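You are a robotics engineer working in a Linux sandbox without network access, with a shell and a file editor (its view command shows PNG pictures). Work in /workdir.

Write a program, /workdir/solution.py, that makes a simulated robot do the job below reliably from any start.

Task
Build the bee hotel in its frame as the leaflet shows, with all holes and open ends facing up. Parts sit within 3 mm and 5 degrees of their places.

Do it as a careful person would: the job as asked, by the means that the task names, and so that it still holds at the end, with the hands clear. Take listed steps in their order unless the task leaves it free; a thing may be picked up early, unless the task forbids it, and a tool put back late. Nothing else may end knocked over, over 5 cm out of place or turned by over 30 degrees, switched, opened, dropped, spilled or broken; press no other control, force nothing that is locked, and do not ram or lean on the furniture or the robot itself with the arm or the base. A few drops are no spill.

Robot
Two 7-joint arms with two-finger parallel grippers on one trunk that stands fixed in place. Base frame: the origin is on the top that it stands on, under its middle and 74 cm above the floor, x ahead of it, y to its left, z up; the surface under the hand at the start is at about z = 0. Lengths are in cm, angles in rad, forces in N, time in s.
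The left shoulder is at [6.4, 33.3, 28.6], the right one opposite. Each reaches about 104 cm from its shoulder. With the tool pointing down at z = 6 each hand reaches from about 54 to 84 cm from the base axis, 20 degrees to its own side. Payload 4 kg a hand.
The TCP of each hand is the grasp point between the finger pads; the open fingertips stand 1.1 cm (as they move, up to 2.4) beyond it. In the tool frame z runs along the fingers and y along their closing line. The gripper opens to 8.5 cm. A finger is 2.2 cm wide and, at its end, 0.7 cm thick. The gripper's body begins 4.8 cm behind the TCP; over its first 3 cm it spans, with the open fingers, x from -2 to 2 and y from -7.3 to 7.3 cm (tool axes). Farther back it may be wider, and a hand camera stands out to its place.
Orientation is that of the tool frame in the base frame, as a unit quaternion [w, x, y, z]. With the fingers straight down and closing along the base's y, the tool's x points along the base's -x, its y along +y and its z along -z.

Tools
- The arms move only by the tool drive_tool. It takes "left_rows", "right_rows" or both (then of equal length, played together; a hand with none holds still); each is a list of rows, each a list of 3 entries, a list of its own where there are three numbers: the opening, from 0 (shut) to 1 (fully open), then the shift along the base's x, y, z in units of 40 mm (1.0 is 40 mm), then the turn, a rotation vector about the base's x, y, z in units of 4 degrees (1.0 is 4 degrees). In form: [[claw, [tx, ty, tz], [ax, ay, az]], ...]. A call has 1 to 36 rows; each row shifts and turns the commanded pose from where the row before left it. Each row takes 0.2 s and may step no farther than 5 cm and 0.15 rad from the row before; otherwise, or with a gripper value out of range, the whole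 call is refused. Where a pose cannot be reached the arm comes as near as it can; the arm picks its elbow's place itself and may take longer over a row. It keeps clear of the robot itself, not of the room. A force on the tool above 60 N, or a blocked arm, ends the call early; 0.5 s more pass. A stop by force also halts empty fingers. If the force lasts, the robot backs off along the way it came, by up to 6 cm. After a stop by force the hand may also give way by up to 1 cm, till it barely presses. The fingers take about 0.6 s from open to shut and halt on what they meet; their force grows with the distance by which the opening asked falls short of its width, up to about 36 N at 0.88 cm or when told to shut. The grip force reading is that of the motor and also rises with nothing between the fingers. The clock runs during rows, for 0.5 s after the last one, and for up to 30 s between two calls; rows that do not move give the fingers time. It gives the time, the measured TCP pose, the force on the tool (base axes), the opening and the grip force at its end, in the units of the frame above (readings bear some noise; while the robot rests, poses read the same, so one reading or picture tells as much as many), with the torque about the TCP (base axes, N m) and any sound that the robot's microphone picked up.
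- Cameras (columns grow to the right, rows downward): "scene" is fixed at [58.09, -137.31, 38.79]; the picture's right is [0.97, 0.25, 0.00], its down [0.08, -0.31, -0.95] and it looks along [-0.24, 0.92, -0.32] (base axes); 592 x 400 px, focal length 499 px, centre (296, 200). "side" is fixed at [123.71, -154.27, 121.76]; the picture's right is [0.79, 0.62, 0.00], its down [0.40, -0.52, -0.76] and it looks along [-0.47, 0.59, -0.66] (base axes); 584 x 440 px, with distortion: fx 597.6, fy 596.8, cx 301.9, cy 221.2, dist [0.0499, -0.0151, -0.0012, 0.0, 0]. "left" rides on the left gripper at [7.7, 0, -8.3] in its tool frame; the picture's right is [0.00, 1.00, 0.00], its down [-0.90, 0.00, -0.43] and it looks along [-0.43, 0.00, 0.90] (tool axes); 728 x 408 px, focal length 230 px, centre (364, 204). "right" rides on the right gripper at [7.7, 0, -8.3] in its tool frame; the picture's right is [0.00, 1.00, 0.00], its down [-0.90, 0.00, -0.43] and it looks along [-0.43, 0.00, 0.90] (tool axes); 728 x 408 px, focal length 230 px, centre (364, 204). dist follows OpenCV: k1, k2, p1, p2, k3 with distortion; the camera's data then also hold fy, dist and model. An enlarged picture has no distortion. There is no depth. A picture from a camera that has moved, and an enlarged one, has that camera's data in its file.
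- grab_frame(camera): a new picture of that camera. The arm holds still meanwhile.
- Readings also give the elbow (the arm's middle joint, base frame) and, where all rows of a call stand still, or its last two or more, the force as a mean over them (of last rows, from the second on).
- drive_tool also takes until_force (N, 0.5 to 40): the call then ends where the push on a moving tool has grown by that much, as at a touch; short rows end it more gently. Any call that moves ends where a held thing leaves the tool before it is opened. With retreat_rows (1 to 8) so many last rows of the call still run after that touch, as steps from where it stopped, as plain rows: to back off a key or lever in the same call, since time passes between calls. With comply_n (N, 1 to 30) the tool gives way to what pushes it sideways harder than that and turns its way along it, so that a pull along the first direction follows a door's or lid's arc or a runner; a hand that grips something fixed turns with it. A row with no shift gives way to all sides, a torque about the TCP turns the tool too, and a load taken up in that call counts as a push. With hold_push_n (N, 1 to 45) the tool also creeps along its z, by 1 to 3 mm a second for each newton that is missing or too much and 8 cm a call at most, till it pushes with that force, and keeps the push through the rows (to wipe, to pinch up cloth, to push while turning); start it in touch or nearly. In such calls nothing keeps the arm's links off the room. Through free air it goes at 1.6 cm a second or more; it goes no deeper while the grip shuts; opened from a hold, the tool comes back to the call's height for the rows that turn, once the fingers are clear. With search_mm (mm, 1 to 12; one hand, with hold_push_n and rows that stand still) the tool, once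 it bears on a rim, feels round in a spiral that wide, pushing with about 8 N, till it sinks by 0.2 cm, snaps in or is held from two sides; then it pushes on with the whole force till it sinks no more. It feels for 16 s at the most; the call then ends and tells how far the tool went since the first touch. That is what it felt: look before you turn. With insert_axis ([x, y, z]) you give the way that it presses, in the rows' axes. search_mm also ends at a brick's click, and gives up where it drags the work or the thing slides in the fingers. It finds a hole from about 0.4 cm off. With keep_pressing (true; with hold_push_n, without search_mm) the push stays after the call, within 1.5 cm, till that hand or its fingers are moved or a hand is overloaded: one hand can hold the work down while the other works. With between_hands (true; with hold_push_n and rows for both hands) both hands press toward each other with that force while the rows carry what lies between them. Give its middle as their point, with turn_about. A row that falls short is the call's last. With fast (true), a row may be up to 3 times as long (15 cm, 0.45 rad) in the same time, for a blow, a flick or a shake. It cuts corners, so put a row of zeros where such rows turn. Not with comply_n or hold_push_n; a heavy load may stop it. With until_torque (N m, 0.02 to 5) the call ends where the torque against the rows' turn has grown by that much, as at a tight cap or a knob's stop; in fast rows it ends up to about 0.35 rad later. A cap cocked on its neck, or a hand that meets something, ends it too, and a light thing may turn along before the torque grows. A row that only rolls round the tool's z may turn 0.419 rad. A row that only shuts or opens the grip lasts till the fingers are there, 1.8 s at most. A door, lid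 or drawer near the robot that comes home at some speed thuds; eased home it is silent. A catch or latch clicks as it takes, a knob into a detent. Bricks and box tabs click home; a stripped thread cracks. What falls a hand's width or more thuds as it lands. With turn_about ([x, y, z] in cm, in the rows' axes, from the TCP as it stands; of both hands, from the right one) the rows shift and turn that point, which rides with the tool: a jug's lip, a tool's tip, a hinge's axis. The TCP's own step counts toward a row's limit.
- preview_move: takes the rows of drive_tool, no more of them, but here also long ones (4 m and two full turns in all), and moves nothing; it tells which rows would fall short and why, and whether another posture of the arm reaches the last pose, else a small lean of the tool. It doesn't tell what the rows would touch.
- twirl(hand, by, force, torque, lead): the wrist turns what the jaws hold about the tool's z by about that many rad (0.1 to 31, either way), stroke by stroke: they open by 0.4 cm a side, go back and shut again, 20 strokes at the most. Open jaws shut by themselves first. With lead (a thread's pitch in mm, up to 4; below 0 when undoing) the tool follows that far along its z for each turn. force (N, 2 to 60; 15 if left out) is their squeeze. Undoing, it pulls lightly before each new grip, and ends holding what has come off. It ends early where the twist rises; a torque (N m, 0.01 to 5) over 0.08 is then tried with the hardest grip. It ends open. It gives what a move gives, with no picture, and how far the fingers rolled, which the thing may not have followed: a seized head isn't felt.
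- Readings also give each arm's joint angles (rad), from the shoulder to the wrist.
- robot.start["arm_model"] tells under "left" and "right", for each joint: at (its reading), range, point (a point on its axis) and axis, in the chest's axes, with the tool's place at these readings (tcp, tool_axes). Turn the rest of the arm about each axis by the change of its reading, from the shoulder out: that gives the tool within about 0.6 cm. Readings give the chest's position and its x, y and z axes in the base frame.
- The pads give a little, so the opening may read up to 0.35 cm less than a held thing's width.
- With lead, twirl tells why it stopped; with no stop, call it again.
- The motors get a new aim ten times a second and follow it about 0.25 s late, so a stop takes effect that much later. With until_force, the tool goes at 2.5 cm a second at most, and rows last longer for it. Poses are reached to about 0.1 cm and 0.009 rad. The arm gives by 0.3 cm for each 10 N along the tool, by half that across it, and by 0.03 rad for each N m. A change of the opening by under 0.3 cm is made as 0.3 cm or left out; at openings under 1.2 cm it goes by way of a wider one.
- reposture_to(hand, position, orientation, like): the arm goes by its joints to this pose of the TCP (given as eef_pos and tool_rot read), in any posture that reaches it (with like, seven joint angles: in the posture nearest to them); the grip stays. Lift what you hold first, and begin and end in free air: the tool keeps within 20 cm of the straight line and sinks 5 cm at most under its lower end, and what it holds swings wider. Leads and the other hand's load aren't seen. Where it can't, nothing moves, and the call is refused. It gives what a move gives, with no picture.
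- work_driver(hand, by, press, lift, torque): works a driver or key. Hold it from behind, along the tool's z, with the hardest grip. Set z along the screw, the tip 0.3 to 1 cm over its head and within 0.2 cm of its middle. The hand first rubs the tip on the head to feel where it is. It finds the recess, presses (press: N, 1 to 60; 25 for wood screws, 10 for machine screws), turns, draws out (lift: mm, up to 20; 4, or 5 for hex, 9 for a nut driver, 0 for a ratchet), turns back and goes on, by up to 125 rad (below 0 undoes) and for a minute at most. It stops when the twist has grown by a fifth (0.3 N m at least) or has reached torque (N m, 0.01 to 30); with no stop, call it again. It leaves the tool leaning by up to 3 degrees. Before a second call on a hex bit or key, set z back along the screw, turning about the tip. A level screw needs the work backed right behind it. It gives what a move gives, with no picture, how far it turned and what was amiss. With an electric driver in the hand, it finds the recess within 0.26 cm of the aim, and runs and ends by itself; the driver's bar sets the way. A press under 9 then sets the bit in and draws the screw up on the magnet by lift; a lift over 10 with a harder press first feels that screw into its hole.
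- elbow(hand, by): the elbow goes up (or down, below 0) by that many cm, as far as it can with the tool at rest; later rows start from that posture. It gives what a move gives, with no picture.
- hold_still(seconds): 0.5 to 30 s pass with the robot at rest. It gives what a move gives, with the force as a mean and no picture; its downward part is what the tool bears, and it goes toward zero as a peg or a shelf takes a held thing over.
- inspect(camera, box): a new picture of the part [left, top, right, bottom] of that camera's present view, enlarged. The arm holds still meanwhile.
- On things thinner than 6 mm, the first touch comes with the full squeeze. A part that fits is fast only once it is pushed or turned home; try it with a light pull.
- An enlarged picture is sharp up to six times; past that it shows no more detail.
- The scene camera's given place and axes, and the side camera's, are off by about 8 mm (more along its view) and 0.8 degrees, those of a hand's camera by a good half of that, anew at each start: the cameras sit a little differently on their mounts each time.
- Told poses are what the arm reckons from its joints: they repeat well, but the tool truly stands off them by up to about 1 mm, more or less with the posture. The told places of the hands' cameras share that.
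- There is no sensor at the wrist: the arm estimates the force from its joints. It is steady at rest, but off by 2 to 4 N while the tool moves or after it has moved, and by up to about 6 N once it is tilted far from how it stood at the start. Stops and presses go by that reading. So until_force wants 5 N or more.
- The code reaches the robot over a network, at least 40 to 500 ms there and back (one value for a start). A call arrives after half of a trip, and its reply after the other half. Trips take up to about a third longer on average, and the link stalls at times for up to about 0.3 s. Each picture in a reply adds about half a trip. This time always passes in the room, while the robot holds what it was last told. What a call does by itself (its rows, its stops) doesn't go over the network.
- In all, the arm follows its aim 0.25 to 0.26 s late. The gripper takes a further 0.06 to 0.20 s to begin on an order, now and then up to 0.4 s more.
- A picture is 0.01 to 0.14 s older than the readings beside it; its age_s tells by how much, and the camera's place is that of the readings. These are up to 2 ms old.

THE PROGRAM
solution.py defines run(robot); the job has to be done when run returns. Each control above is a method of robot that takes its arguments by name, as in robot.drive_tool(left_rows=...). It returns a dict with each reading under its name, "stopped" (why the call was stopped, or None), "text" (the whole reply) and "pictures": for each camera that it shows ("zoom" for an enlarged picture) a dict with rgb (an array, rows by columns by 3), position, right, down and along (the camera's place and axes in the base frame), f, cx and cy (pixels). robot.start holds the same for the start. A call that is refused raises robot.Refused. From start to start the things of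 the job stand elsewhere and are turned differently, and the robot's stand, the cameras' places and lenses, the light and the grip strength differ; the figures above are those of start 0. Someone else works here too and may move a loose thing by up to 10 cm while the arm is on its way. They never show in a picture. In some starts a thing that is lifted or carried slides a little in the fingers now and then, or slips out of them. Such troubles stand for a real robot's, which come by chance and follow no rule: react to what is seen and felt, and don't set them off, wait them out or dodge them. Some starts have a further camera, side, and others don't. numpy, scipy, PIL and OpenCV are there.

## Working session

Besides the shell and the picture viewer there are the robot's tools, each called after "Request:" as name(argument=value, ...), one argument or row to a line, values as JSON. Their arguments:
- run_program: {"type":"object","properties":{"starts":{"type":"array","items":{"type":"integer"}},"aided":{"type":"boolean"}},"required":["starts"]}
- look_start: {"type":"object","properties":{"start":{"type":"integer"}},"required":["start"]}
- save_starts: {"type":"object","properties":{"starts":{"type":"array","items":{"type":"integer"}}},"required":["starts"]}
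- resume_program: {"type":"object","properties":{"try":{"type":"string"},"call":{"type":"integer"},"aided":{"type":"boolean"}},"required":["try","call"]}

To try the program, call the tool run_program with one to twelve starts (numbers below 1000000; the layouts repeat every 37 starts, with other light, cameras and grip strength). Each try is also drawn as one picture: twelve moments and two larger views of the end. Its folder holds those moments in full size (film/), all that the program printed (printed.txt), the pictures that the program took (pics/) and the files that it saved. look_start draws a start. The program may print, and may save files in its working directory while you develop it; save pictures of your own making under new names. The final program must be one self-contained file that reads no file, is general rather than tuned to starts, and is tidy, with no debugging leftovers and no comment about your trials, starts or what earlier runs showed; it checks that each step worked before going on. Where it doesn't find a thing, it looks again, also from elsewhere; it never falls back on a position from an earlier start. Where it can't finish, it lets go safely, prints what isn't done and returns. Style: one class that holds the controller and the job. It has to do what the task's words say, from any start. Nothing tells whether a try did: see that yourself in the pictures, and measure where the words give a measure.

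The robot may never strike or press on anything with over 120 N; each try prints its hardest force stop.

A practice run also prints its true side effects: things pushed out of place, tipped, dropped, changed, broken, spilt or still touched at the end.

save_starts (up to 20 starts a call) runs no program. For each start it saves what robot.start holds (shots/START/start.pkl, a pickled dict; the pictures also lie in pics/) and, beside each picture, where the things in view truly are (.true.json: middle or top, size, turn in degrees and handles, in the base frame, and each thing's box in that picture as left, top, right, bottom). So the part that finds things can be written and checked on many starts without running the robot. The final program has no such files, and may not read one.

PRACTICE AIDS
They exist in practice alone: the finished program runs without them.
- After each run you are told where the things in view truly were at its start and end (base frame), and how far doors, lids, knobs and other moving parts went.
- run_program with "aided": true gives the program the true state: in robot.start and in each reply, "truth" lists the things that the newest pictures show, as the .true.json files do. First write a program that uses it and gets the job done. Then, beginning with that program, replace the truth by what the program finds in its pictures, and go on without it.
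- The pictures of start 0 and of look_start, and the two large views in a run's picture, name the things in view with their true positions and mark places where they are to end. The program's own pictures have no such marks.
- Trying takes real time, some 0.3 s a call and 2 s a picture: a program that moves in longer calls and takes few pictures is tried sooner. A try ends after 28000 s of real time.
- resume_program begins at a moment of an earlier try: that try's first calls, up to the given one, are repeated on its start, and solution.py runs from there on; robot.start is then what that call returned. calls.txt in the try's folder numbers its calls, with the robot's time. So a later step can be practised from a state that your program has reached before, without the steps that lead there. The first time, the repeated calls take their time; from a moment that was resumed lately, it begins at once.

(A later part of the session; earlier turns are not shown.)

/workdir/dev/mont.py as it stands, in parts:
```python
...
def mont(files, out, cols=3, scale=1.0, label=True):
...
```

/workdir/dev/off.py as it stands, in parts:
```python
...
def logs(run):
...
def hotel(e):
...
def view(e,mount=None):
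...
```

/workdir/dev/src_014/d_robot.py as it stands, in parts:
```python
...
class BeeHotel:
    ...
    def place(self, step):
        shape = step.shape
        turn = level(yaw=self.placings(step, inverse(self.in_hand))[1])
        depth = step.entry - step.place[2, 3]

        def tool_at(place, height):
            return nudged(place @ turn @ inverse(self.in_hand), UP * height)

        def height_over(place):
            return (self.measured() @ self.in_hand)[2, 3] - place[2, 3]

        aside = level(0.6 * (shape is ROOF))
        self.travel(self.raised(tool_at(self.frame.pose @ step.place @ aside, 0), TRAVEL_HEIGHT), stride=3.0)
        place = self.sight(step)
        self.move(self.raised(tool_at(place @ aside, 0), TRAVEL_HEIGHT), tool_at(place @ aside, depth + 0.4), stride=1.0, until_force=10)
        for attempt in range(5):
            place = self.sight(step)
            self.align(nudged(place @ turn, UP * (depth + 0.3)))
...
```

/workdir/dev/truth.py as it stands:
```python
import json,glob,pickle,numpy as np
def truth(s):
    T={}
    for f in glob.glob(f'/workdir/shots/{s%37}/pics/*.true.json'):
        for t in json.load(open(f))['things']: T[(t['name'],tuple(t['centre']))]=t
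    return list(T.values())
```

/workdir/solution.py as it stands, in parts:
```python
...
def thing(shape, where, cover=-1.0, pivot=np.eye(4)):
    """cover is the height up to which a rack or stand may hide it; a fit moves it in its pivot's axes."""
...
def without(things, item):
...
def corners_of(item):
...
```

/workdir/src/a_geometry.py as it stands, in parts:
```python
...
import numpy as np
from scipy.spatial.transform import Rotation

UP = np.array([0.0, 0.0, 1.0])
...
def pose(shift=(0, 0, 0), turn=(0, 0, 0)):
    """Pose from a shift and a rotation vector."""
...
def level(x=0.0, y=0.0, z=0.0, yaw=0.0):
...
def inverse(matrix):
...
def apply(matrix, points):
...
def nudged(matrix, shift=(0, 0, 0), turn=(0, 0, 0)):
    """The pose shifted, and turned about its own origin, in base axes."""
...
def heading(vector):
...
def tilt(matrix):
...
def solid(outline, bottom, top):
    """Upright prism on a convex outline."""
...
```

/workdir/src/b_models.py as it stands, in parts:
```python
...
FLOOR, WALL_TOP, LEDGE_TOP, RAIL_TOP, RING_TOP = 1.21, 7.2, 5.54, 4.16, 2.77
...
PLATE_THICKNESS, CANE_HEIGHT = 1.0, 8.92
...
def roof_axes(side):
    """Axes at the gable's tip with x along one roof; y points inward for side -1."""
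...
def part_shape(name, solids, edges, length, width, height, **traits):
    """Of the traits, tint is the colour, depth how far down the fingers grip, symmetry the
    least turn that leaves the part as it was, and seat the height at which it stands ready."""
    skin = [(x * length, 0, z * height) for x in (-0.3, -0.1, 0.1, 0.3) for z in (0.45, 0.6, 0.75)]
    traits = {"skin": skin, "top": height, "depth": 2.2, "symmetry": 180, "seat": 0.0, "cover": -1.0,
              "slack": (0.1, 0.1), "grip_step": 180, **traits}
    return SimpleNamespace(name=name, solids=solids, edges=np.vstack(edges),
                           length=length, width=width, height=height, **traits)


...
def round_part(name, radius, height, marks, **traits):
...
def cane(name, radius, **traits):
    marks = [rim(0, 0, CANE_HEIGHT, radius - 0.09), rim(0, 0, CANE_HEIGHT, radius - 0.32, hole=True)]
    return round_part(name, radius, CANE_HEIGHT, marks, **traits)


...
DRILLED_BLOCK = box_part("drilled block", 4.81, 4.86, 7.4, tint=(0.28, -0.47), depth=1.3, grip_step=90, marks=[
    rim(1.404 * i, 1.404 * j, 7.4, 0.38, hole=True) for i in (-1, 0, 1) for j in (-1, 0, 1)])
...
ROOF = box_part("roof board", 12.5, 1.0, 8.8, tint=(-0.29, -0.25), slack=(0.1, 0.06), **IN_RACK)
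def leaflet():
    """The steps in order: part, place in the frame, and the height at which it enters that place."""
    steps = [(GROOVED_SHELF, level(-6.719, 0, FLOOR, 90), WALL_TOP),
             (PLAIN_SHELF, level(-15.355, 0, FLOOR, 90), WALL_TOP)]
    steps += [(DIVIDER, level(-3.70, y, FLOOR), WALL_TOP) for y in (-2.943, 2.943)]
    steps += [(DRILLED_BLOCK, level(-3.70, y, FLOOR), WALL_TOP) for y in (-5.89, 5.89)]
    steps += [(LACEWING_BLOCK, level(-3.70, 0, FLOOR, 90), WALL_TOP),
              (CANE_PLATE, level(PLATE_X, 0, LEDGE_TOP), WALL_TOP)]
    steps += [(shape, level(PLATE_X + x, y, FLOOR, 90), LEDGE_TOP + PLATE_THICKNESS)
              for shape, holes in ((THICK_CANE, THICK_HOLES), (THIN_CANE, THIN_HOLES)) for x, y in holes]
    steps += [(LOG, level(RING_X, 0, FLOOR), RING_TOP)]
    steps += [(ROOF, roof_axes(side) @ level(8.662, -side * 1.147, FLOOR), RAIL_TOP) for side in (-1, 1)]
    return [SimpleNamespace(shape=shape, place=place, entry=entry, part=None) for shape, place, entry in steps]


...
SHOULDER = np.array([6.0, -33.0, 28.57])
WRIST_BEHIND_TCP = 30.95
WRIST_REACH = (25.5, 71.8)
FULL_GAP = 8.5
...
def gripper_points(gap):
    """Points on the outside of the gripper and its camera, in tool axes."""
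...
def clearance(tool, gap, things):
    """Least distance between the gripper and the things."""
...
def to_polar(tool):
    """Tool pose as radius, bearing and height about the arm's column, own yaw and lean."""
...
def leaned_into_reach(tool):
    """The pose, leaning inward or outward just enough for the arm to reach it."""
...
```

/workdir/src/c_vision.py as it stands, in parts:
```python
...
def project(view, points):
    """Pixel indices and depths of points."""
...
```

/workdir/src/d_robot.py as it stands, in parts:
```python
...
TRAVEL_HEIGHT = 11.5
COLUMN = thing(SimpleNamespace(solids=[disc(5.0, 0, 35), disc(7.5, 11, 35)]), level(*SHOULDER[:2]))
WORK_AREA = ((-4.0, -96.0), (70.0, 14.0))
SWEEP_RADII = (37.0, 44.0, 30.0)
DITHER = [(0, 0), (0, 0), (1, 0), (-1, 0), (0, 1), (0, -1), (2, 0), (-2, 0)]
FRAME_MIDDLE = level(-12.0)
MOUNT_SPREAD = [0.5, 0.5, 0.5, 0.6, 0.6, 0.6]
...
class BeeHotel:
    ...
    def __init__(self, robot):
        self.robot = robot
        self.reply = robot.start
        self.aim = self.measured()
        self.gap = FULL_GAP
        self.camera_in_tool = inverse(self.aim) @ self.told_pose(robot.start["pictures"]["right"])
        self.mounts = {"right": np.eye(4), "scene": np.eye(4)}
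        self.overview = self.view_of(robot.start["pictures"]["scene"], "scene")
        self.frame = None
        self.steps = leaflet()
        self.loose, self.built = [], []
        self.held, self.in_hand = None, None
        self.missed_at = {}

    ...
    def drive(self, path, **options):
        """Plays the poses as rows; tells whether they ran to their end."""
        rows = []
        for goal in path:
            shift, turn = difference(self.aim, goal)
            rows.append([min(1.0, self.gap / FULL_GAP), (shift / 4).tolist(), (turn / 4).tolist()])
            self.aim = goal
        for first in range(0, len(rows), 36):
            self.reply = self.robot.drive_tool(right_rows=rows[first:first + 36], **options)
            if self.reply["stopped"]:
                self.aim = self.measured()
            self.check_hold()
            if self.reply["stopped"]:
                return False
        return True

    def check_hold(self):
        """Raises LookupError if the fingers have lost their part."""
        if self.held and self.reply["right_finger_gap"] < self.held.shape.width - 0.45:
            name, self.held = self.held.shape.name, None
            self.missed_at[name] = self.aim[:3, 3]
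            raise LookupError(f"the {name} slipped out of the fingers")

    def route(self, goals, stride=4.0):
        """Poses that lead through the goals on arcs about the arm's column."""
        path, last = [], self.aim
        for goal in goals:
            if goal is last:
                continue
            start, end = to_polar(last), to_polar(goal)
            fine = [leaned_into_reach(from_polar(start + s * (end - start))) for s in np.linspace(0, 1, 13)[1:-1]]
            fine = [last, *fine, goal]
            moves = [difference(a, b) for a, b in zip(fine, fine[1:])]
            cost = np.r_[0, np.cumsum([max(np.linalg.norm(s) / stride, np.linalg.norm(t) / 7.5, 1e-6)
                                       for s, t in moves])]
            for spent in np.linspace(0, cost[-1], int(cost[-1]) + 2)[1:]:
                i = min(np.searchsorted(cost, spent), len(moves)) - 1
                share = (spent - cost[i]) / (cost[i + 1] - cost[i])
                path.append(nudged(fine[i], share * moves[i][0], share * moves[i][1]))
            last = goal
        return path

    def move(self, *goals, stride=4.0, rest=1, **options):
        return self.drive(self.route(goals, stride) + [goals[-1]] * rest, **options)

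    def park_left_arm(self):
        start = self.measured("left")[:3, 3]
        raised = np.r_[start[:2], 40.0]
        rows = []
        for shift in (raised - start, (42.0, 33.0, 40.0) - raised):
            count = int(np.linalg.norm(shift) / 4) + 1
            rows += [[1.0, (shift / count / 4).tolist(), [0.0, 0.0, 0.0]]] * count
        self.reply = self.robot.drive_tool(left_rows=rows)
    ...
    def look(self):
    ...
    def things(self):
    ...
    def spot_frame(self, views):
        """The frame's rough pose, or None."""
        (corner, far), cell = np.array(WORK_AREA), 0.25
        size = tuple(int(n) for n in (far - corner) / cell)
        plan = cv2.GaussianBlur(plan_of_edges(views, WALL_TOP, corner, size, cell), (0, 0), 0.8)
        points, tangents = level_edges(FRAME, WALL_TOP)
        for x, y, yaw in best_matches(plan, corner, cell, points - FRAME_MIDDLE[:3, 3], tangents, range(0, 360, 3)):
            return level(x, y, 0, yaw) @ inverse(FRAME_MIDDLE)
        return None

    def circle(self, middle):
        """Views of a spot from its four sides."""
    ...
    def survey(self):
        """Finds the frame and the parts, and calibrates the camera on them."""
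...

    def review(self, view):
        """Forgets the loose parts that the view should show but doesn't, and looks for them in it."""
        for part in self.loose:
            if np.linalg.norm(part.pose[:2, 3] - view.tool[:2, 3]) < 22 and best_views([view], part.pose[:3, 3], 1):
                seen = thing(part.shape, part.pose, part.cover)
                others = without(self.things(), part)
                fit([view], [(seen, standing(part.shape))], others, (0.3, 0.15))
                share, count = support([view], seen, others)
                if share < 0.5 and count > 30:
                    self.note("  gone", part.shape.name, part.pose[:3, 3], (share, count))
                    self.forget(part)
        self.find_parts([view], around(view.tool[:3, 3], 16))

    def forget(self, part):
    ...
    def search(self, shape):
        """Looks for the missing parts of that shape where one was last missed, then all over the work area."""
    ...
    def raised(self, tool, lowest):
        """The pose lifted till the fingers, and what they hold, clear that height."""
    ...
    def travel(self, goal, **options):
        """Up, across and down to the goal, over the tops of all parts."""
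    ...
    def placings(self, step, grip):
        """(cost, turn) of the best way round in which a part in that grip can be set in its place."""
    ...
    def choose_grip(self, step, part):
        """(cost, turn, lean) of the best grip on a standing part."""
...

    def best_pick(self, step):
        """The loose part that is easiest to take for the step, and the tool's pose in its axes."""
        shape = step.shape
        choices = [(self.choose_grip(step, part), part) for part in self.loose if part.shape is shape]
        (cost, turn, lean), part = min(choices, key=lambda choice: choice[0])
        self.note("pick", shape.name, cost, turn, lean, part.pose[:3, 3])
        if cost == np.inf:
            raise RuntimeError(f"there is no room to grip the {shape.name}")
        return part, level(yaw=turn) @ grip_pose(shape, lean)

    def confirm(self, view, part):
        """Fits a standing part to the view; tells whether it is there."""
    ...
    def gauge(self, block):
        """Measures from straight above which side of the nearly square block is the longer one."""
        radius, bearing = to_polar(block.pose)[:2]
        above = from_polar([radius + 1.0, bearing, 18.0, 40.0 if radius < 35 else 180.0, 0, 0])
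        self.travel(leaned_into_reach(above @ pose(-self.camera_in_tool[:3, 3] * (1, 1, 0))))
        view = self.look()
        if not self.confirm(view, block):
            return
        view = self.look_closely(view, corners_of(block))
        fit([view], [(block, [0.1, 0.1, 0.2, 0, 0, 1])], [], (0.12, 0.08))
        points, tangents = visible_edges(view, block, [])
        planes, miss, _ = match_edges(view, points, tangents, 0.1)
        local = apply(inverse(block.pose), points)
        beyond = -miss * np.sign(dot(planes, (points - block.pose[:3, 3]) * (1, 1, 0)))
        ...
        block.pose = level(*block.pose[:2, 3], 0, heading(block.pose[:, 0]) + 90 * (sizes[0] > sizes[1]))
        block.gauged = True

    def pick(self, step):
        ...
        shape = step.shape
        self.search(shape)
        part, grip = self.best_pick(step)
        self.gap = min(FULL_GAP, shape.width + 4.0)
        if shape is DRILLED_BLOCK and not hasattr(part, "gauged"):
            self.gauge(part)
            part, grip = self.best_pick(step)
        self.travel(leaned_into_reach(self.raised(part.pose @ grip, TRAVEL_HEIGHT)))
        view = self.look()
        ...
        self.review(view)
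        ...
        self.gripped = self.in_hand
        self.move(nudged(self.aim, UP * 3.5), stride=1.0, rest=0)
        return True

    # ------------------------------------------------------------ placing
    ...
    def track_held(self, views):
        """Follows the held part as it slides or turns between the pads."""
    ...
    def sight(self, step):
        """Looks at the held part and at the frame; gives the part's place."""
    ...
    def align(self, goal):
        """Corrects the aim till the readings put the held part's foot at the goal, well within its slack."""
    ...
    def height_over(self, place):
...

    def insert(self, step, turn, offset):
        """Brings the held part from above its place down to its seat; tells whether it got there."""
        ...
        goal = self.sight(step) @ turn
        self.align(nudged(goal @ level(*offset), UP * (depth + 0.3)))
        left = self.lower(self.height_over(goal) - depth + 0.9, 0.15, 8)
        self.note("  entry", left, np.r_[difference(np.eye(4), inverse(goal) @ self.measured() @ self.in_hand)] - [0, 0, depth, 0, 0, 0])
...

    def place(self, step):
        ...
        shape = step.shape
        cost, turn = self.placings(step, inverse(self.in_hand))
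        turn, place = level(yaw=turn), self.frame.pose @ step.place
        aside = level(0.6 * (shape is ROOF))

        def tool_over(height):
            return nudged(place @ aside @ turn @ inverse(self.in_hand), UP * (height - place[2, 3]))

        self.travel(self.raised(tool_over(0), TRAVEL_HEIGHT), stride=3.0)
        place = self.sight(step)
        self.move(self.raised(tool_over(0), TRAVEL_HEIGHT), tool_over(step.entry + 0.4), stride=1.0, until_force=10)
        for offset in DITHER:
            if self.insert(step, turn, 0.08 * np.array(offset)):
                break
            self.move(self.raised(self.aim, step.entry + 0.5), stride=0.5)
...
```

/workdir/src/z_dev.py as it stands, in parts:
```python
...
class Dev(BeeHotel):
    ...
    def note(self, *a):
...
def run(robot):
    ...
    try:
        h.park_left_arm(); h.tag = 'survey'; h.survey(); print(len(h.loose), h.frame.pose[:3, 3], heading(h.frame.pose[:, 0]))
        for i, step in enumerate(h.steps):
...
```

View /workdir/start0/pics/000_side.png

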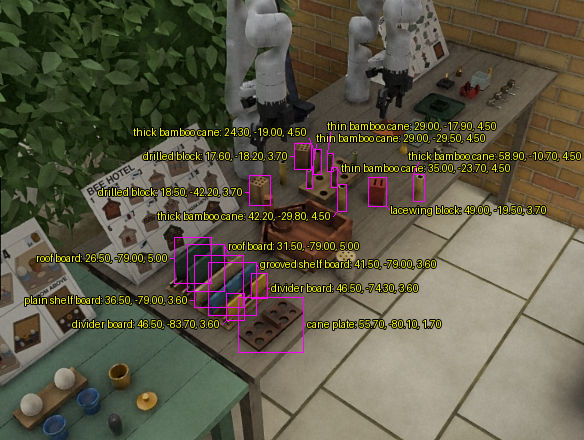

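```bash
cd /workdir; cp -r src dev/src_016; mv src/d_robot.py src/e_robot.py
cat > src/d_carry.py <<'EOF'


# ---------------------------------------------------------------- ways across the bench
# Maps cover the work area: heights in cells of half a cm, all others in cells of one cm.

WORK_AREA = np.array([(-4.0, -96.0), (70.0, 14.0)])
MAP_X, MAP_Y = np.meshgrid(*(np.arange(low, high) for low, high in WORK_AREA.T))


def fixture(items, margin, height):
    """A box round things that stands for the rack, stand or cleats that hold them."""
    points = np.vstack([corners_of(item)[:, :2] for item in items]).astype(np.float32)
    middle, size, yaw = cv2.minAreaRect(points)
    outline = cv2.boxPoints((middle, (size[0] + 2 * margin, size[1] + 2 * margin), yaw))
    return thing(SimpleNamespace(solids=[solid(outline, 0, height)]), np.eye(4))


def paint(canvas, corners, value):
    cells = np.round(2 * (corners[:, :2] - WORK_AREA[0])).astype(np.int32)
    return cv2.fillConvexPoly(canvas, cv2.convexHull(cells), float(value))


def blank_map():
    return np.zeros(2 * np.array(MAP_X.shape), np.float32)


def height_map(things):
    """The height of the things, each widened by a safety margin."""
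    heights = blank_map()
    bodies = [apply(other.pose, body.corners) for other in things for body in other.shape.solids]
    for corners in sorted(bodies, key=lambda c: c[:, 2].max()):
        paint(heights, corners, corners[:, 2].max())
    return cv2.dilate(heights, cv2.getStructuringElement(cv2.MORPH_ELLIPSE, (5, 5)))


def lift_map(heights, load):
    """How far a load of points must be lifted, when shifted to each cell, to clear the heights."""
    load = load[np.argsort(load[:, 2])]
    cells, lowest = np.unique(np.round(2 * load[:, :2]).astype(int), axis=0, return_index=True)
    border, (rows, columns) = np.abs(cells).max(), heights.shape
    padded, lift = np.pad(heights, border), np.full(MAP_X.shape, -np.inf)
    for (x, y), z in zip(cells + border, load[lowest, 2]):
        np.maximum(lift, padded[y:y + rows:2, x:x + columns:2] - z, out=lift)
    return lift


def load_points(shape, in_hand):
    """Points on a held part and on the gripper, in the part's axes."""
    body = [shape.edges[:, :3] * (scale, scale, 1) for scale in (0.4, 0.7, 1.0)]
    return np.vstack([*body, apply(inverse(in_hand), gripper_points(shape.width))])


def cheapest_cells(lifts, tolls, start, end):
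    """The cells (layer, row, column) of the cheapest way through a stack of maps; climbing costs too."""
    numbers = np.arange(lifts.size).reshape(lifts.shape)
    strides, lifts, tolls = np.array(numbers.strides) // numbers.itemsize, lifts.ravel(), tolls.ravel()
    links = []
    for step in ((1, 0, 0), (0, 1, 0), (0, 0, 1), (0, 1, 1), (0, 1, -1)):
        here = numbers[:len(numbers) - step[0], 1:-1, 1:-1].ravel()
        there = here + strides @ step
        links.append((np.linalg.norm(step) * (tolls[here] + tolls[there]) / 2
                      + 1.5 * np.abs(lifts[here] - lifts[there]), here, there))
    costs, here, there = np.hstack(links)
    graph = coo_matrix((costs, (here.astype(int), there.astype(int))), shape=(lifts.size,) * 2)
    onward = dijkstra(graph, directed=False, indices=numbers[end], return_predecessors=True)[1]
    way = [numbers[start]]
    while onward[way[-1]] >= 0:
        way.append(onward[way[-1]])
    return np.unravel_index(way, numbers.shape)


def low_way(shape, in_hand, start, goal, heights, off_bench):
    """Upright poses of a held part, resting on the heights, that lead from above the start to above the goal.

    The way keeps low, over the bench, away from the arm's column and within the arm's reach.
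    """
    grip, load = inverse(in_hand), load_points(shape, in_hand)
    first, last = to_polar(start @ grip), to_polar(goal @ grip)
    yaw, turn = heading(start[:, 0]), (last - first)[[1, 3]].sum()
    turn += (heading(goal[:, 0]) - yaw - turn + 180) % 360 - 180
    turns = np.linspace(0, turn, int(abs(turn) / 7) + 2)
    lifts, tolls = [], []
    for turned in turns:
        upright = level(yaw=yaw + turned)
        lift = lift_map(heights, apply(upright, load))
        feet = np.dstack([MAP_X, MAP_Y, lift]) - SHOULDER
        tcp, wrist = (feet + apply(upright @ grip, (0, 0, z)) for z in (0, -WRIST_BEHIND_TCP))
        own_yaw = first[3] + turned - (np.degrees(np.arctan2(tcp[..., 1], tcp[..., 0])) - first[1])
        reach = np.linalg.norm(wrist, axis=2)
        strains = [WRIST_REACH[0] - reach, reach - WRIST_REACH[1], np.abs(own_yaw - 180) - 155,
                   0.3 * (22 - np.hypot(tcp[..., 0], tcp[..., 1]))]
        lifts.append(lift)
        tolls.append(1 + 0.5 * lift + 0.4 * off_bench + 8 * np.maximum(strains, 0).sum(axis=0))
    ends = [(layer, *np.round(where[:2, 3] - WORK_AREA[0]).astype(int)[::-1]) for layer, where in ((0, start), (-1, goal))]
    layers, rows, columns = cheapest_cells(np.array(lifts), np.array(tolls), *ends)
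    way = [level(MAP_X[r, c], MAP_Y[r, c], lifts[n][r, c], yaw + turns[n]) for n, r, c in zip(layers, rows, columns)]
    way[0][:2, 3], way[-1][:2, 3] = start[:2, 3], goal[:2, 3]
    return way
EOF
python3 - <<'EOF'
import re
p='/workdir/src/a_geometry.py'; s=open(p).read()
s=s.replace("from scipy.spatial.transform import Rotation\n","from scipy.sparse import coo_matrix\nfrom scipy.sparse.csgraph import dijkstra\nfrom scipy.spatial.transform import Rotation\n")
open(p,'w').write(s)
p='/workdir/src/b_models.py'; s=open(p).read()
s=s.replace('"depth": 2.2,','"depth": 3.0,')
s=s.replace("return round_part(name, radius, CANE_HEIGHT, marks, **traits)","return round_part(name, radius, CANE_HEIGHT, marks, depth=2.6, **traits)")
open(p,'w').write(s)
p='/workdir/src/e_robot.py'; s=open(p).read()
def rep(a,b):
    global s
    assert s.count(a)==1,(s.count(a),a)
    s=s.replace(a,b)
rep("WORK_AREA = ((-4.0, -96.0), (70.0, 14.0))\n","CARRY_GAP = 1.3\n")
rep("DITHER = [(0, 0), (0, 0), (1, 0), (-1, 0), (0, 1), (0, -1), (2, 0), (-2, 0)]\n","SWAYS = (0.0, 0.1, 0.1, 0.14, 0.0, 0.14, 0.18, 0.18, 0.22)\n")
rep("self.loose, self.built = [], []\n","self.loose, self.built, self.fixtures = [], [], []\n        self.off_bench = None\n")
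rep("(corner, far), cell = np.array(WORK_AREA), 0.25","(corner, far), cell = WORK_AREA, 0.25")
rep('''    def review(self, view):''','''    def take_stock(self):
        """Makes sure of all parts, and notes from their places where the fixtures and the bench are."""
        for step in self.steps:
            self.search(step.shape)
        self.fixtures = [fixture([self.frame], 1.7, 1.2)]
        for cover in {part.cover for part in self.loose if part.cover > 0}:
            self.fixtures.append(fixture([part for part in self.loose if part.cover == cover], 2.2, cover))
        bench = paint(blank_map(), np.vstack([corners_of(item) for item in self.things()]), 1)
        self.off_bench = cv2.distanceTransform(np.uint8(bench[::2, ::2] == 0), cv2.DIST_L2, 3)

    def review(self, view):''')
rep('''    def best_pick(self, step):
        """The loose part that is easiest to take for the step, and the tool's pose in its axes."""
        shape = step.shape
        choices = [(self.choose_grip(step, part), part) for part in self.loose if part.shape is shape]''','''    def best_pick(self, step, parts):
        """Of the parts, the one that is easiest to take for the step, and the tool's pose in its axes."""
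        shape = step.shape
        choices = [(self.choose_grip(step, part), part) for part in parts if part.shape is shape]''')
rep('''        """Measures from straight above which side of the nearly square block is the longer one."""''','''        """Measures from straight above which side of the nearly square block is the longer; tells whether it is there."""''')
rep('''        if not self.confirm(view, block):
            return
''','''        if not self.confirm(view, block):
            self.forget(block)
            return False
''')
rep("        block.gauged = True\n","        return True\n")
rep('''        part, grip = self.best_pick(step)
        self.gap = min(FULL_GAP, shape.width + 4.0)
        if shape is DRILLED_BLOCK and not hasattr(part, "gauged"):
            self.gauge(part)
            part, grip = self.best_pick(step)
''','''        part, grip = self.best_pick(step, self.loose)
        self.gap = min(FULL_GAP, shape.width + 4.0)
        if shape is DRILLED_BLOCK:
            if not self.gauge(part):
                return False
            part, grip = self.best_pick(step, [part])
''')
rep('''        self.move(nudged(self.aim, UP * 3.5), stride=1.0, rest=0)
        return True
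''','''        return True

    # ------------------------------------------------------------ carrying

    def legs_to(self, goal, gap):
        """Tool poses that take the held part to above the goal, in legs that end after each climb."""
        grip, start = inverse(self.in_hand), self.aim @ self.in_hand
        heights = height_map(self.things() + self.fixtures)
        way = low_way(self.held.shape, self.in_hand, start, goal, heights, self.off_bench)
        legs, last = [[]], start
        for here in (nudged(where, UP * gap) for where in way):
            climb = here[2, 3] - last[2, 3]
            corner = nudged(last, UP * climb) if climb > 0 else nudged(here, -UP * climb)
            legs[-1] += [corner] if abs(climb) > 0.3 else []
            if climb > 1.5:
                legs.append([])
            legs[-1].append(here)
            last = here
        return [[leaned_into_reach(where @ grip) for where in leg] for leg in legs]

    def carry(self, goal):
        """Carries the held part slowly and low to above its place, given by a function; a part that slips won't fall far."""
        gap, foot = CARRY_GAP, self.held.shape.solids[0].corners
        for _ in range(8):
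            planned, legs = self.in_hand, self.legs_to(goal(), gap)
            self.note("  way", [(len(leg), round(float((leg[-1] @ planned)[2, 3]), 1)) for leg in legs].__repr__())
            for leg in legs:
                if not self.move(*leg, stride=1.5, rest=0, until_force=15):
                    self.note("! carry stopped", self.reply["stopped"], self.aim[:3, 3], np.array(self.reply["right_force"]))
                    gap += 0.5
                    break
                if leg is legs[-1]:
                    return
                self.track_held([self.look()])
                if np.abs(apply(self.in_hand, foot) - apply(planned, foot)).max() > 0.5:
                    break
        raise RuntimeError(f"the way of the {self.held.shape.name} is blocked")
''')
rep('''    def insert(self, step, turn, offset):''','''    def sway_down(self, sway):
        """Feels for a tight opening just below by swaying while it sinks."""
        foot, turn = self.aim @ self.in_hand, np.degrees(0.8 * sway / max(self.held.shape.height, self.held.shape.length))
        phases = 2 * np.pi * np.arange(1, 37)[:, None] / (9, 7.2, 12)
        swings = np.sin(phases) * (sway, sway, turn)
        path = [nudged(foot @ level(x, y, 0, yaw), -UP * sunk) @ inverse(self.in_hand)
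                for (x, y, yaw), sunk in zip(swings, np.linspace(0.2, 0.65, len(swings)))]
        self.drive(path, until_force=12)

    def insert(self, step, turn, sway):''')
rep('''        self.align(nudged(goal @ level(*offset), UP * (depth + 0.3)))
''','''        self.align(nudged(goal, UP * (depth + 0.3)))
        if sway:
            self.sway_down(sway)
''')
rep('''        cost, turn = self.placings(step, inverse(self.in_hand))
        turn, place = level(yaw=turn), self.frame.pose @ step.place
        aside = level(0.6 * (shape is ROOF))

        def tool_over(height):
            return nudged(place @ aside @ turn @ inverse(self.in_hand), UP * (height - place[2, 3]))

        self.travel(self.raised(tool_over(0), TRAVEL_HEIGHT), stride=3.0)
        place = self.sight(step)
        self.move(self.raised(tool_over(0), TRAVEL_HEIGHT), tool_over(step.entry + 0.4), stride=1.0, until_force=10)
        for offset in DITHER:
            if self.insert(step, turn, 0.08 * np.array(offset)):
''','''        turn = level(yaw=self.placings(step, inverse(self.in_hand))[1])
        self.carry(lambda: self.frame.pose @ step.place @ step.approach @ turn)
        goal = self.sight(step) @ turn
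        heights = (self.height_over(goal), step.entry + 0.4 - goal[2, 3])
        self.move(*(nudged(goal, UP * height) @ inverse(self.in_hand) for height in heights), stride=1.0, until_force=10)
        for sway in SWAYS:
            if self.insert(step, turn, sway):
''')
s=s.replace('''        self.carry(lambda: self.frame.pose @ step.place @ step.approach @ turn)''','''        self.carry(self.frame.pose @ step.place @ step.approach @ turn)''')
s=s.replace("self.legs_to(goal(), gap)","self.legs_to(goal, gap)").replace("to above its place, given by a function; a part","to above the goal, so that a part")
open(p,'w').write(s)
p='/workdir/src/b_models.py'; s=open(p).read()
rep('''    steps += [(ROOF, roof_axes(side) @ level(8.662, -side * 1.147, FLOOR), RAIL_TOP) for side in (-1, 1)]
    return [SimpleNamespace(shape=shape, place=place, entry=entry, part=None) for shape, place, entry in steps]''','''    steps = [(*step, np.eye(4)) for step in steps]
    steps += [(ROOF, roof_axes(side) @ level(8.662, -side * 1.147, FLOOR), RAIL_TOP, level(1.8, side * 1.6))
              for side in (-1, 1)]
    return [SimpleNamespace(shape=shape, place=place, entry=entry, approach=approach)
            for shape, place, entry, approach in steps]''')
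rep('''"""The steps in order: part, place in the frame, and the height at which it enters that place."""''','''"""The steps in order: part, place in the frame, height at which it enters, and offset from which it comes in."""''')
open(p,'w').write(s)
p='/workdir/src/z_dev.py'; s=open(p).read()
rep("h.survey(); print","h.survey(); h.take_stock(); print")
open(p,'w').write(s)
EOF
cat > build.sh <<'EOF'
cd /workdir; cat src/[a-z]_*.py > solution.py
EOF
mv build.sh dev/; sh dev/build.sh; cd dev
cat > t9.py <<'EOF'
from off import *
L,s=logs(sys.argv[1]); 
first=[e for e in L if e['tag']=='step0'][0]
h0=hotel(first)
for p in h0.loose: p.cover=p.shape.cover
h0.search=lambda s:None; h0.take_stock()
ims=[]
for i in range(19):
    es=[e for e in L if e['tag']=='step%d'%i]
    pre=[e for e in es if not e['held']][0]
    h=hotel(pre); h.fixtures=h0.fixtures; h.off_bench=h0.off_bench; step=h.steps[i]
    part,grip=h.best_pick(step,h.loose)
    h.loose=without(h.loose,part); h.held=part; h.in_hand=inverse(grip); h.aim=part.pose@grip; h.gap=0
    c,turn=h.placings(step,grip)
    t=time.time(); legs=h.legs_to(h.frame.pose@step.place@step.approach@level(yaw=turn),1.3); t=time.time()-t
    P=np.array([(T@h.in_hand)[:3,3] for l in legs for T in l])
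    rows=sum(1 for l in legs for _ in l)
    cl=min(clearance(T,part.shape.width,h.things()) for l in legs for T in l)
    print(i,step.shape.name,'%.2fs'%t,'cost %.1f'%c,[(len(l),round(float((l[-1]@h.in_hand)[2,3]),1)) for l in legs],'len %.0f'%np.linalg.norm(np.diff(P,axis=0),axis=1).sum(),'tilt %.1f'%max(tilt(T@h.in_hand) for l in legs for T in l),'clear %.1f'%cl, 'yaw',np.array([min(to_polar(T)[3] for l in legs for T in l),max(to_polar(T)[3] for l in legs for T in l)]).round())
    H=height_map(h.things()+h.fixtures); im=cv2.cvtColor(np.uint8(np.clip(H*20+40*(np.kron(h.off_bench,np.ones((2,2)))==0),0,255)),cv2.COLOR_GRAY2BGR); k=2
    im=cv2.resize(im,None,fx=k,fy=k,interpolation=0)
    for l in legs:
        for T in l[::6]:
            paintpts=np.round(2*k*(corners_of(thing(part.shape,T@h.in_hand))[:,:2]-WORK_AREA[0])).astype(np.int32)
            cv2.polylines(im,[cv2.convexHull(paintpts)],True,(0,160,0),1)
    for p in P: cv2.circle(im,tuple(np.round(2*k*(p[:2]-WORK_AREA[0])).astype(int)),1,(255-int(p[2]*22),0,int(p[2]*22)),-1)
    ims.append(im[::-1].copy())
mont(ims,'m1.png',7)
EOF
python3 t9.py 016_start1
```

```text
0 grooved shelf 0.03s cost 0.9 [(1, 3.8), (13, 8.4), (20, 8.4)] len 37 tilt 0.0 clear 1.6 yaw [112. 142.]
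1 plain shelf 0.03s cost 0.9 [(1, 3.8), (11, 5.4), (19, 8.4), (4, 8.5)] len 37 tilt 0.0 clear 1.1 yaw [117. 146.]
2 divider 0.19s cost 1.2 [(1, 3.8), (38, 5.0), (2, 8.4), (9, 8.4)] len 44 tilt 0.0 clear 1.3 yaw [135. 217.]
3 divider 0.16s cost 1.2 [(1, 3.8), (46, 8.4), (8, 8.4)] len 52 tilt 0.0 clear 1.4 yaw [115. 205.]
4 drilled block 0.30s cost 5.5 [(72, 8.4), (8, 8.4)] len 69 tilt 0.0 clear 1.0 yaw [ 67. 194.]
5 drilled block 0.13s cost 5.9 [(1, 2.4), (14, 5.4), (7, 8.5), (17, 8.5)] len 33 tilt 0.0 clear 1.5 yaw [151. 205.]
6 lacewing block 0.41s cost 5.7 [(6, 4.4), (8, 10.1), (70, 8.4), (9, 9.9)] len 95 tilt 0.0 clear 1.3 yaw [ 99. 266.]
7 cane plate 0.04s cost 0.8 [(1, 2.5), (32, 8.5), (18, 8.6)] len 57 tilt 0.0 clear 2.7 yaw [197. 220.]
8 thick cane 0.10s cost 2.9 [(36, 8.5), (10, 10.3), (7, 8.6)] len 49 tilt 0.0 clear 1.1 yaw [100. 180.]
9 thick cane 0.14s cost 2.8 [(47, 8.6), (9, 8.5)] len 48 tilt 0.0 clear 1.2 yaw [ 81. 181.]
10 thick cane 0.06s cost 2.8 [(51, 8.5), (6, 8.6)] len 55 tilt 0.0 clear 1.6 yaw [138. 196.]
11 thick cane 0.09s cost 2.2 [(45, 8.5), (6, 8.5)] len 53 tilt 0.0 clear 1.4 yaw [184. 259.]
12 thin cane 0.12s cost 3.1 [(1, 4.5), (34, 5.5), (5, 8.6), (5, 8.6)] len 37 tilt 0.0 clear 2.2 yaw [ 99. 204.]
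13 thin cane 0.16s cost 9.1 [(1, 4.5), (52, 8.5), (6, 11.5), (12, 11.4)] len 62 tilt 0.0 clear 1.6 yaw [ 74. 188.]
14 thin cane 0.15s cost 3.1 [(1, 4.5), (92, 8.5), (6, 11.5), (1, 11.5)] len 97 tilt 0.0 clear 1.3 yaw [ 76. 181.]
15 thin cane 0.07s cost 4.3 [(1, 4.5), (32, 8.5), (6, 11.5), (1, 11.5)] len 40 tilt 0.0 clear 1.6 yaw [133. 193.]
16 log 0.03s cost 0.8 [(14, 4.5), (20, 8.6), (4, 8.6)] len 42 tilt 0.0 clear 1.5 yaw [160. 195.]
17 roof board 0.04s cost 0.8 [(1, 3.8), (37, 5.4), (2, 5.4)] len 39 tilt 0.0 clear 2.7 yaw [150. 182.]
18 roof board 0.18s cost 0.9 [(1, 3.8), (64, 5.4), (3, 5.4)] len 59 tilt 0.0 clear 1.0 yaw [151. 292.]
```

View /workdir/dev/m1.png

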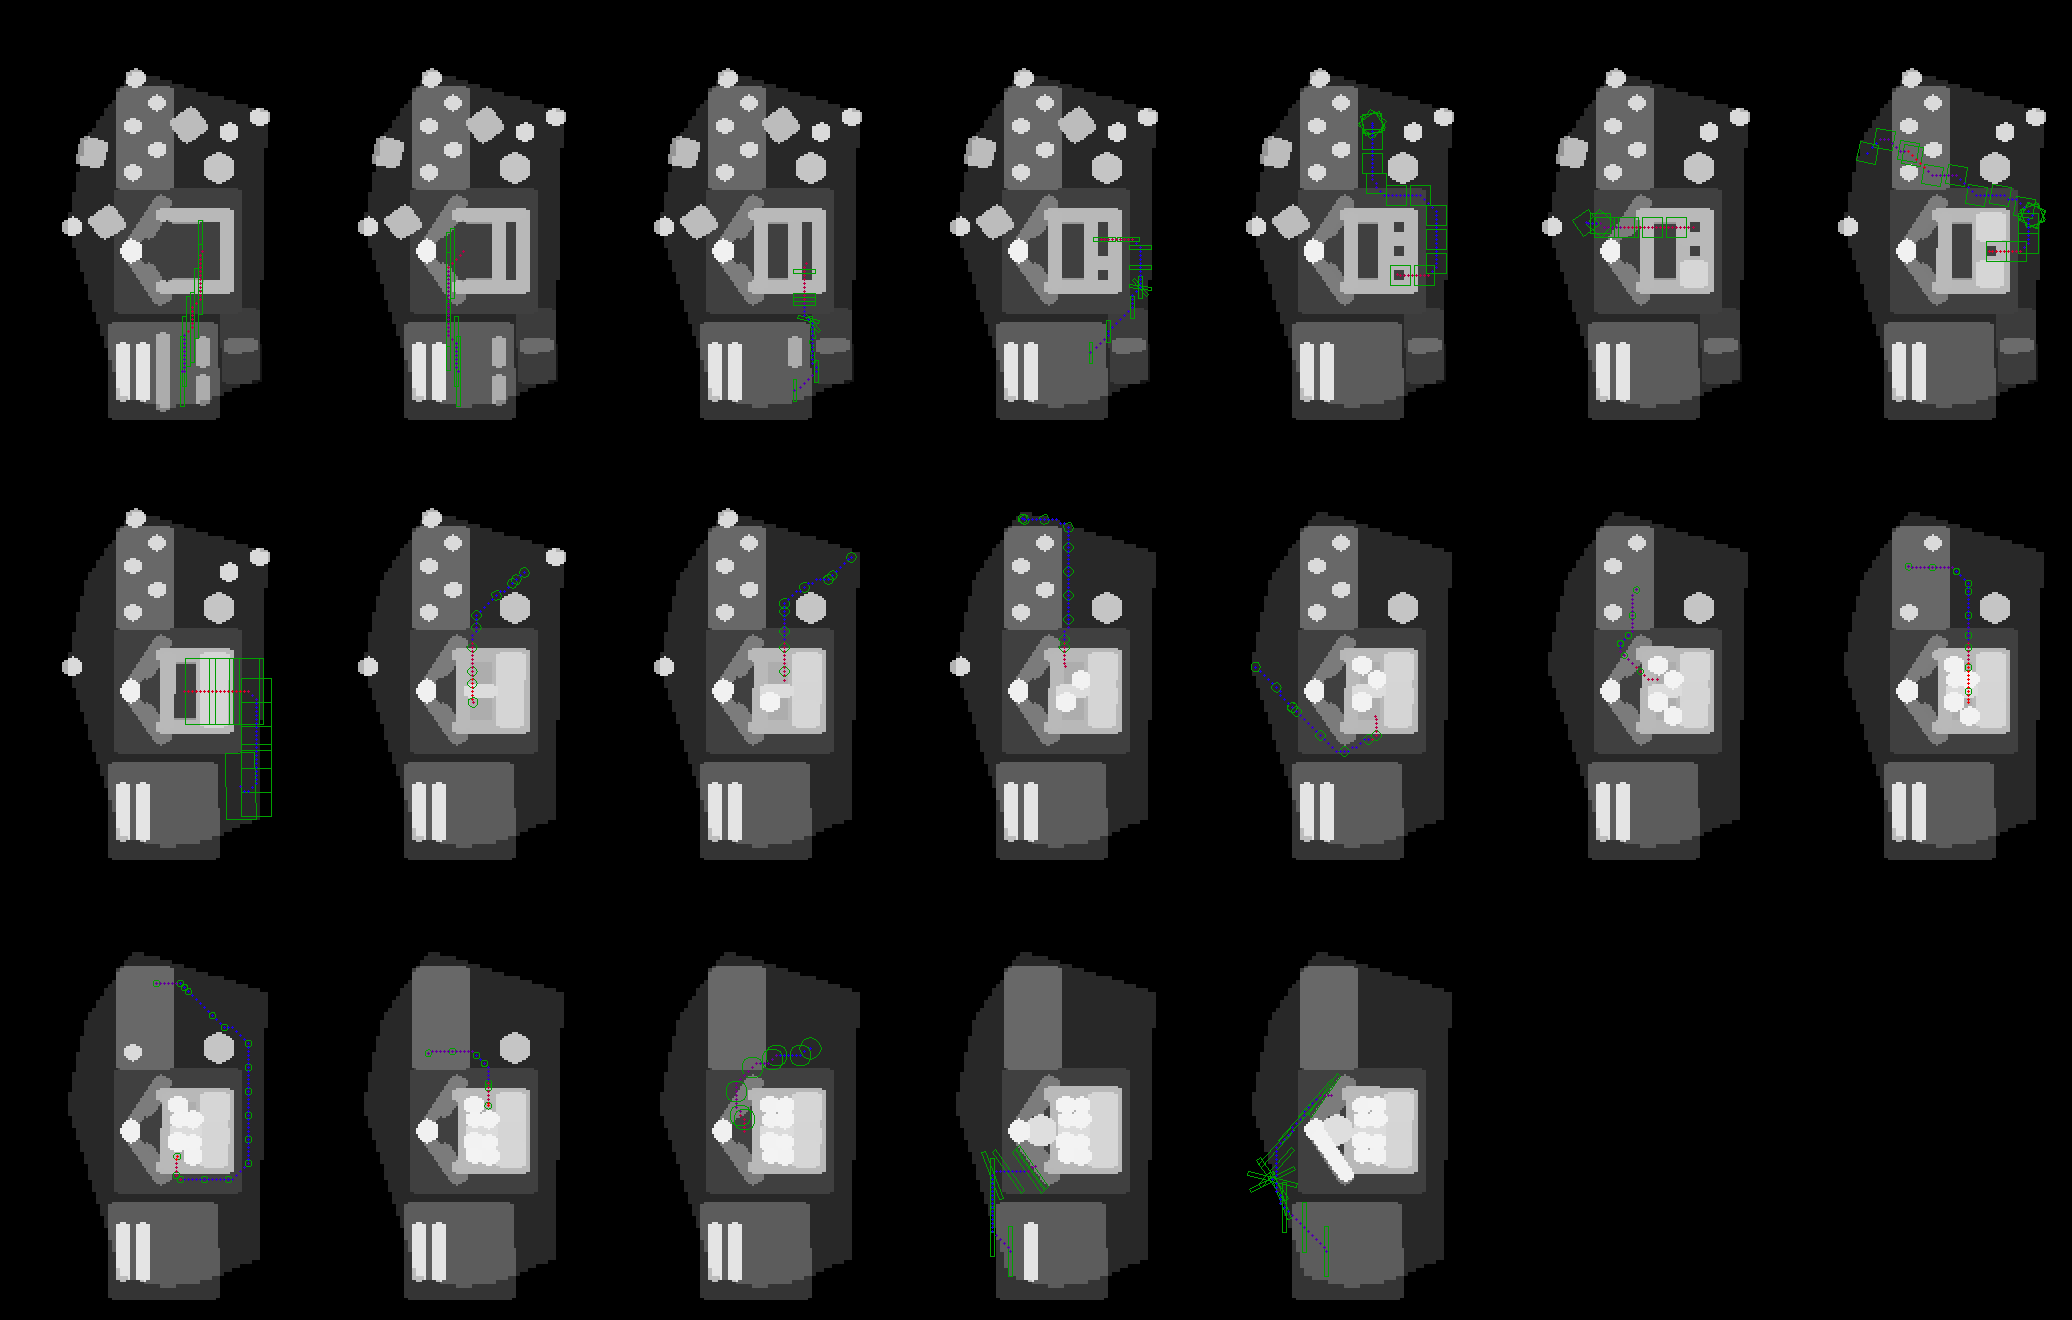

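```bash
cd /workdir/dev; cat > t10.py <<'EOF'
from off import *
L,s=logs(sys.argv[1]); 
first=[e for e in L if e['tag']=='step0'][0]
h0=hotel(first)
for p in h0.loose: p.cover=p.shape.cover
h0.search=lambda s:None; h0.take_stock()
ims=[]
for i in sys.argv[2:]:
    e=L[int(i)]; v=view(e,first['mount']); im=cv2.resize(v.rgb[:,:,::-1],None,fx=1.3,fy=1.3)
    for f in h0.fixtures:
        c=corners_of(f)[4:]; u,d=project(v,c)
        if d.min()>2: cv2.polylines(im,[np.round(u*1.3).astype(np.int32)],True,(0,255,255),1)
    ims.append(im)
mont(ims,'m1.png',2)
EOF
python3 t10.py 016_start1 2 5 8 10
```

```text
(no output)
```

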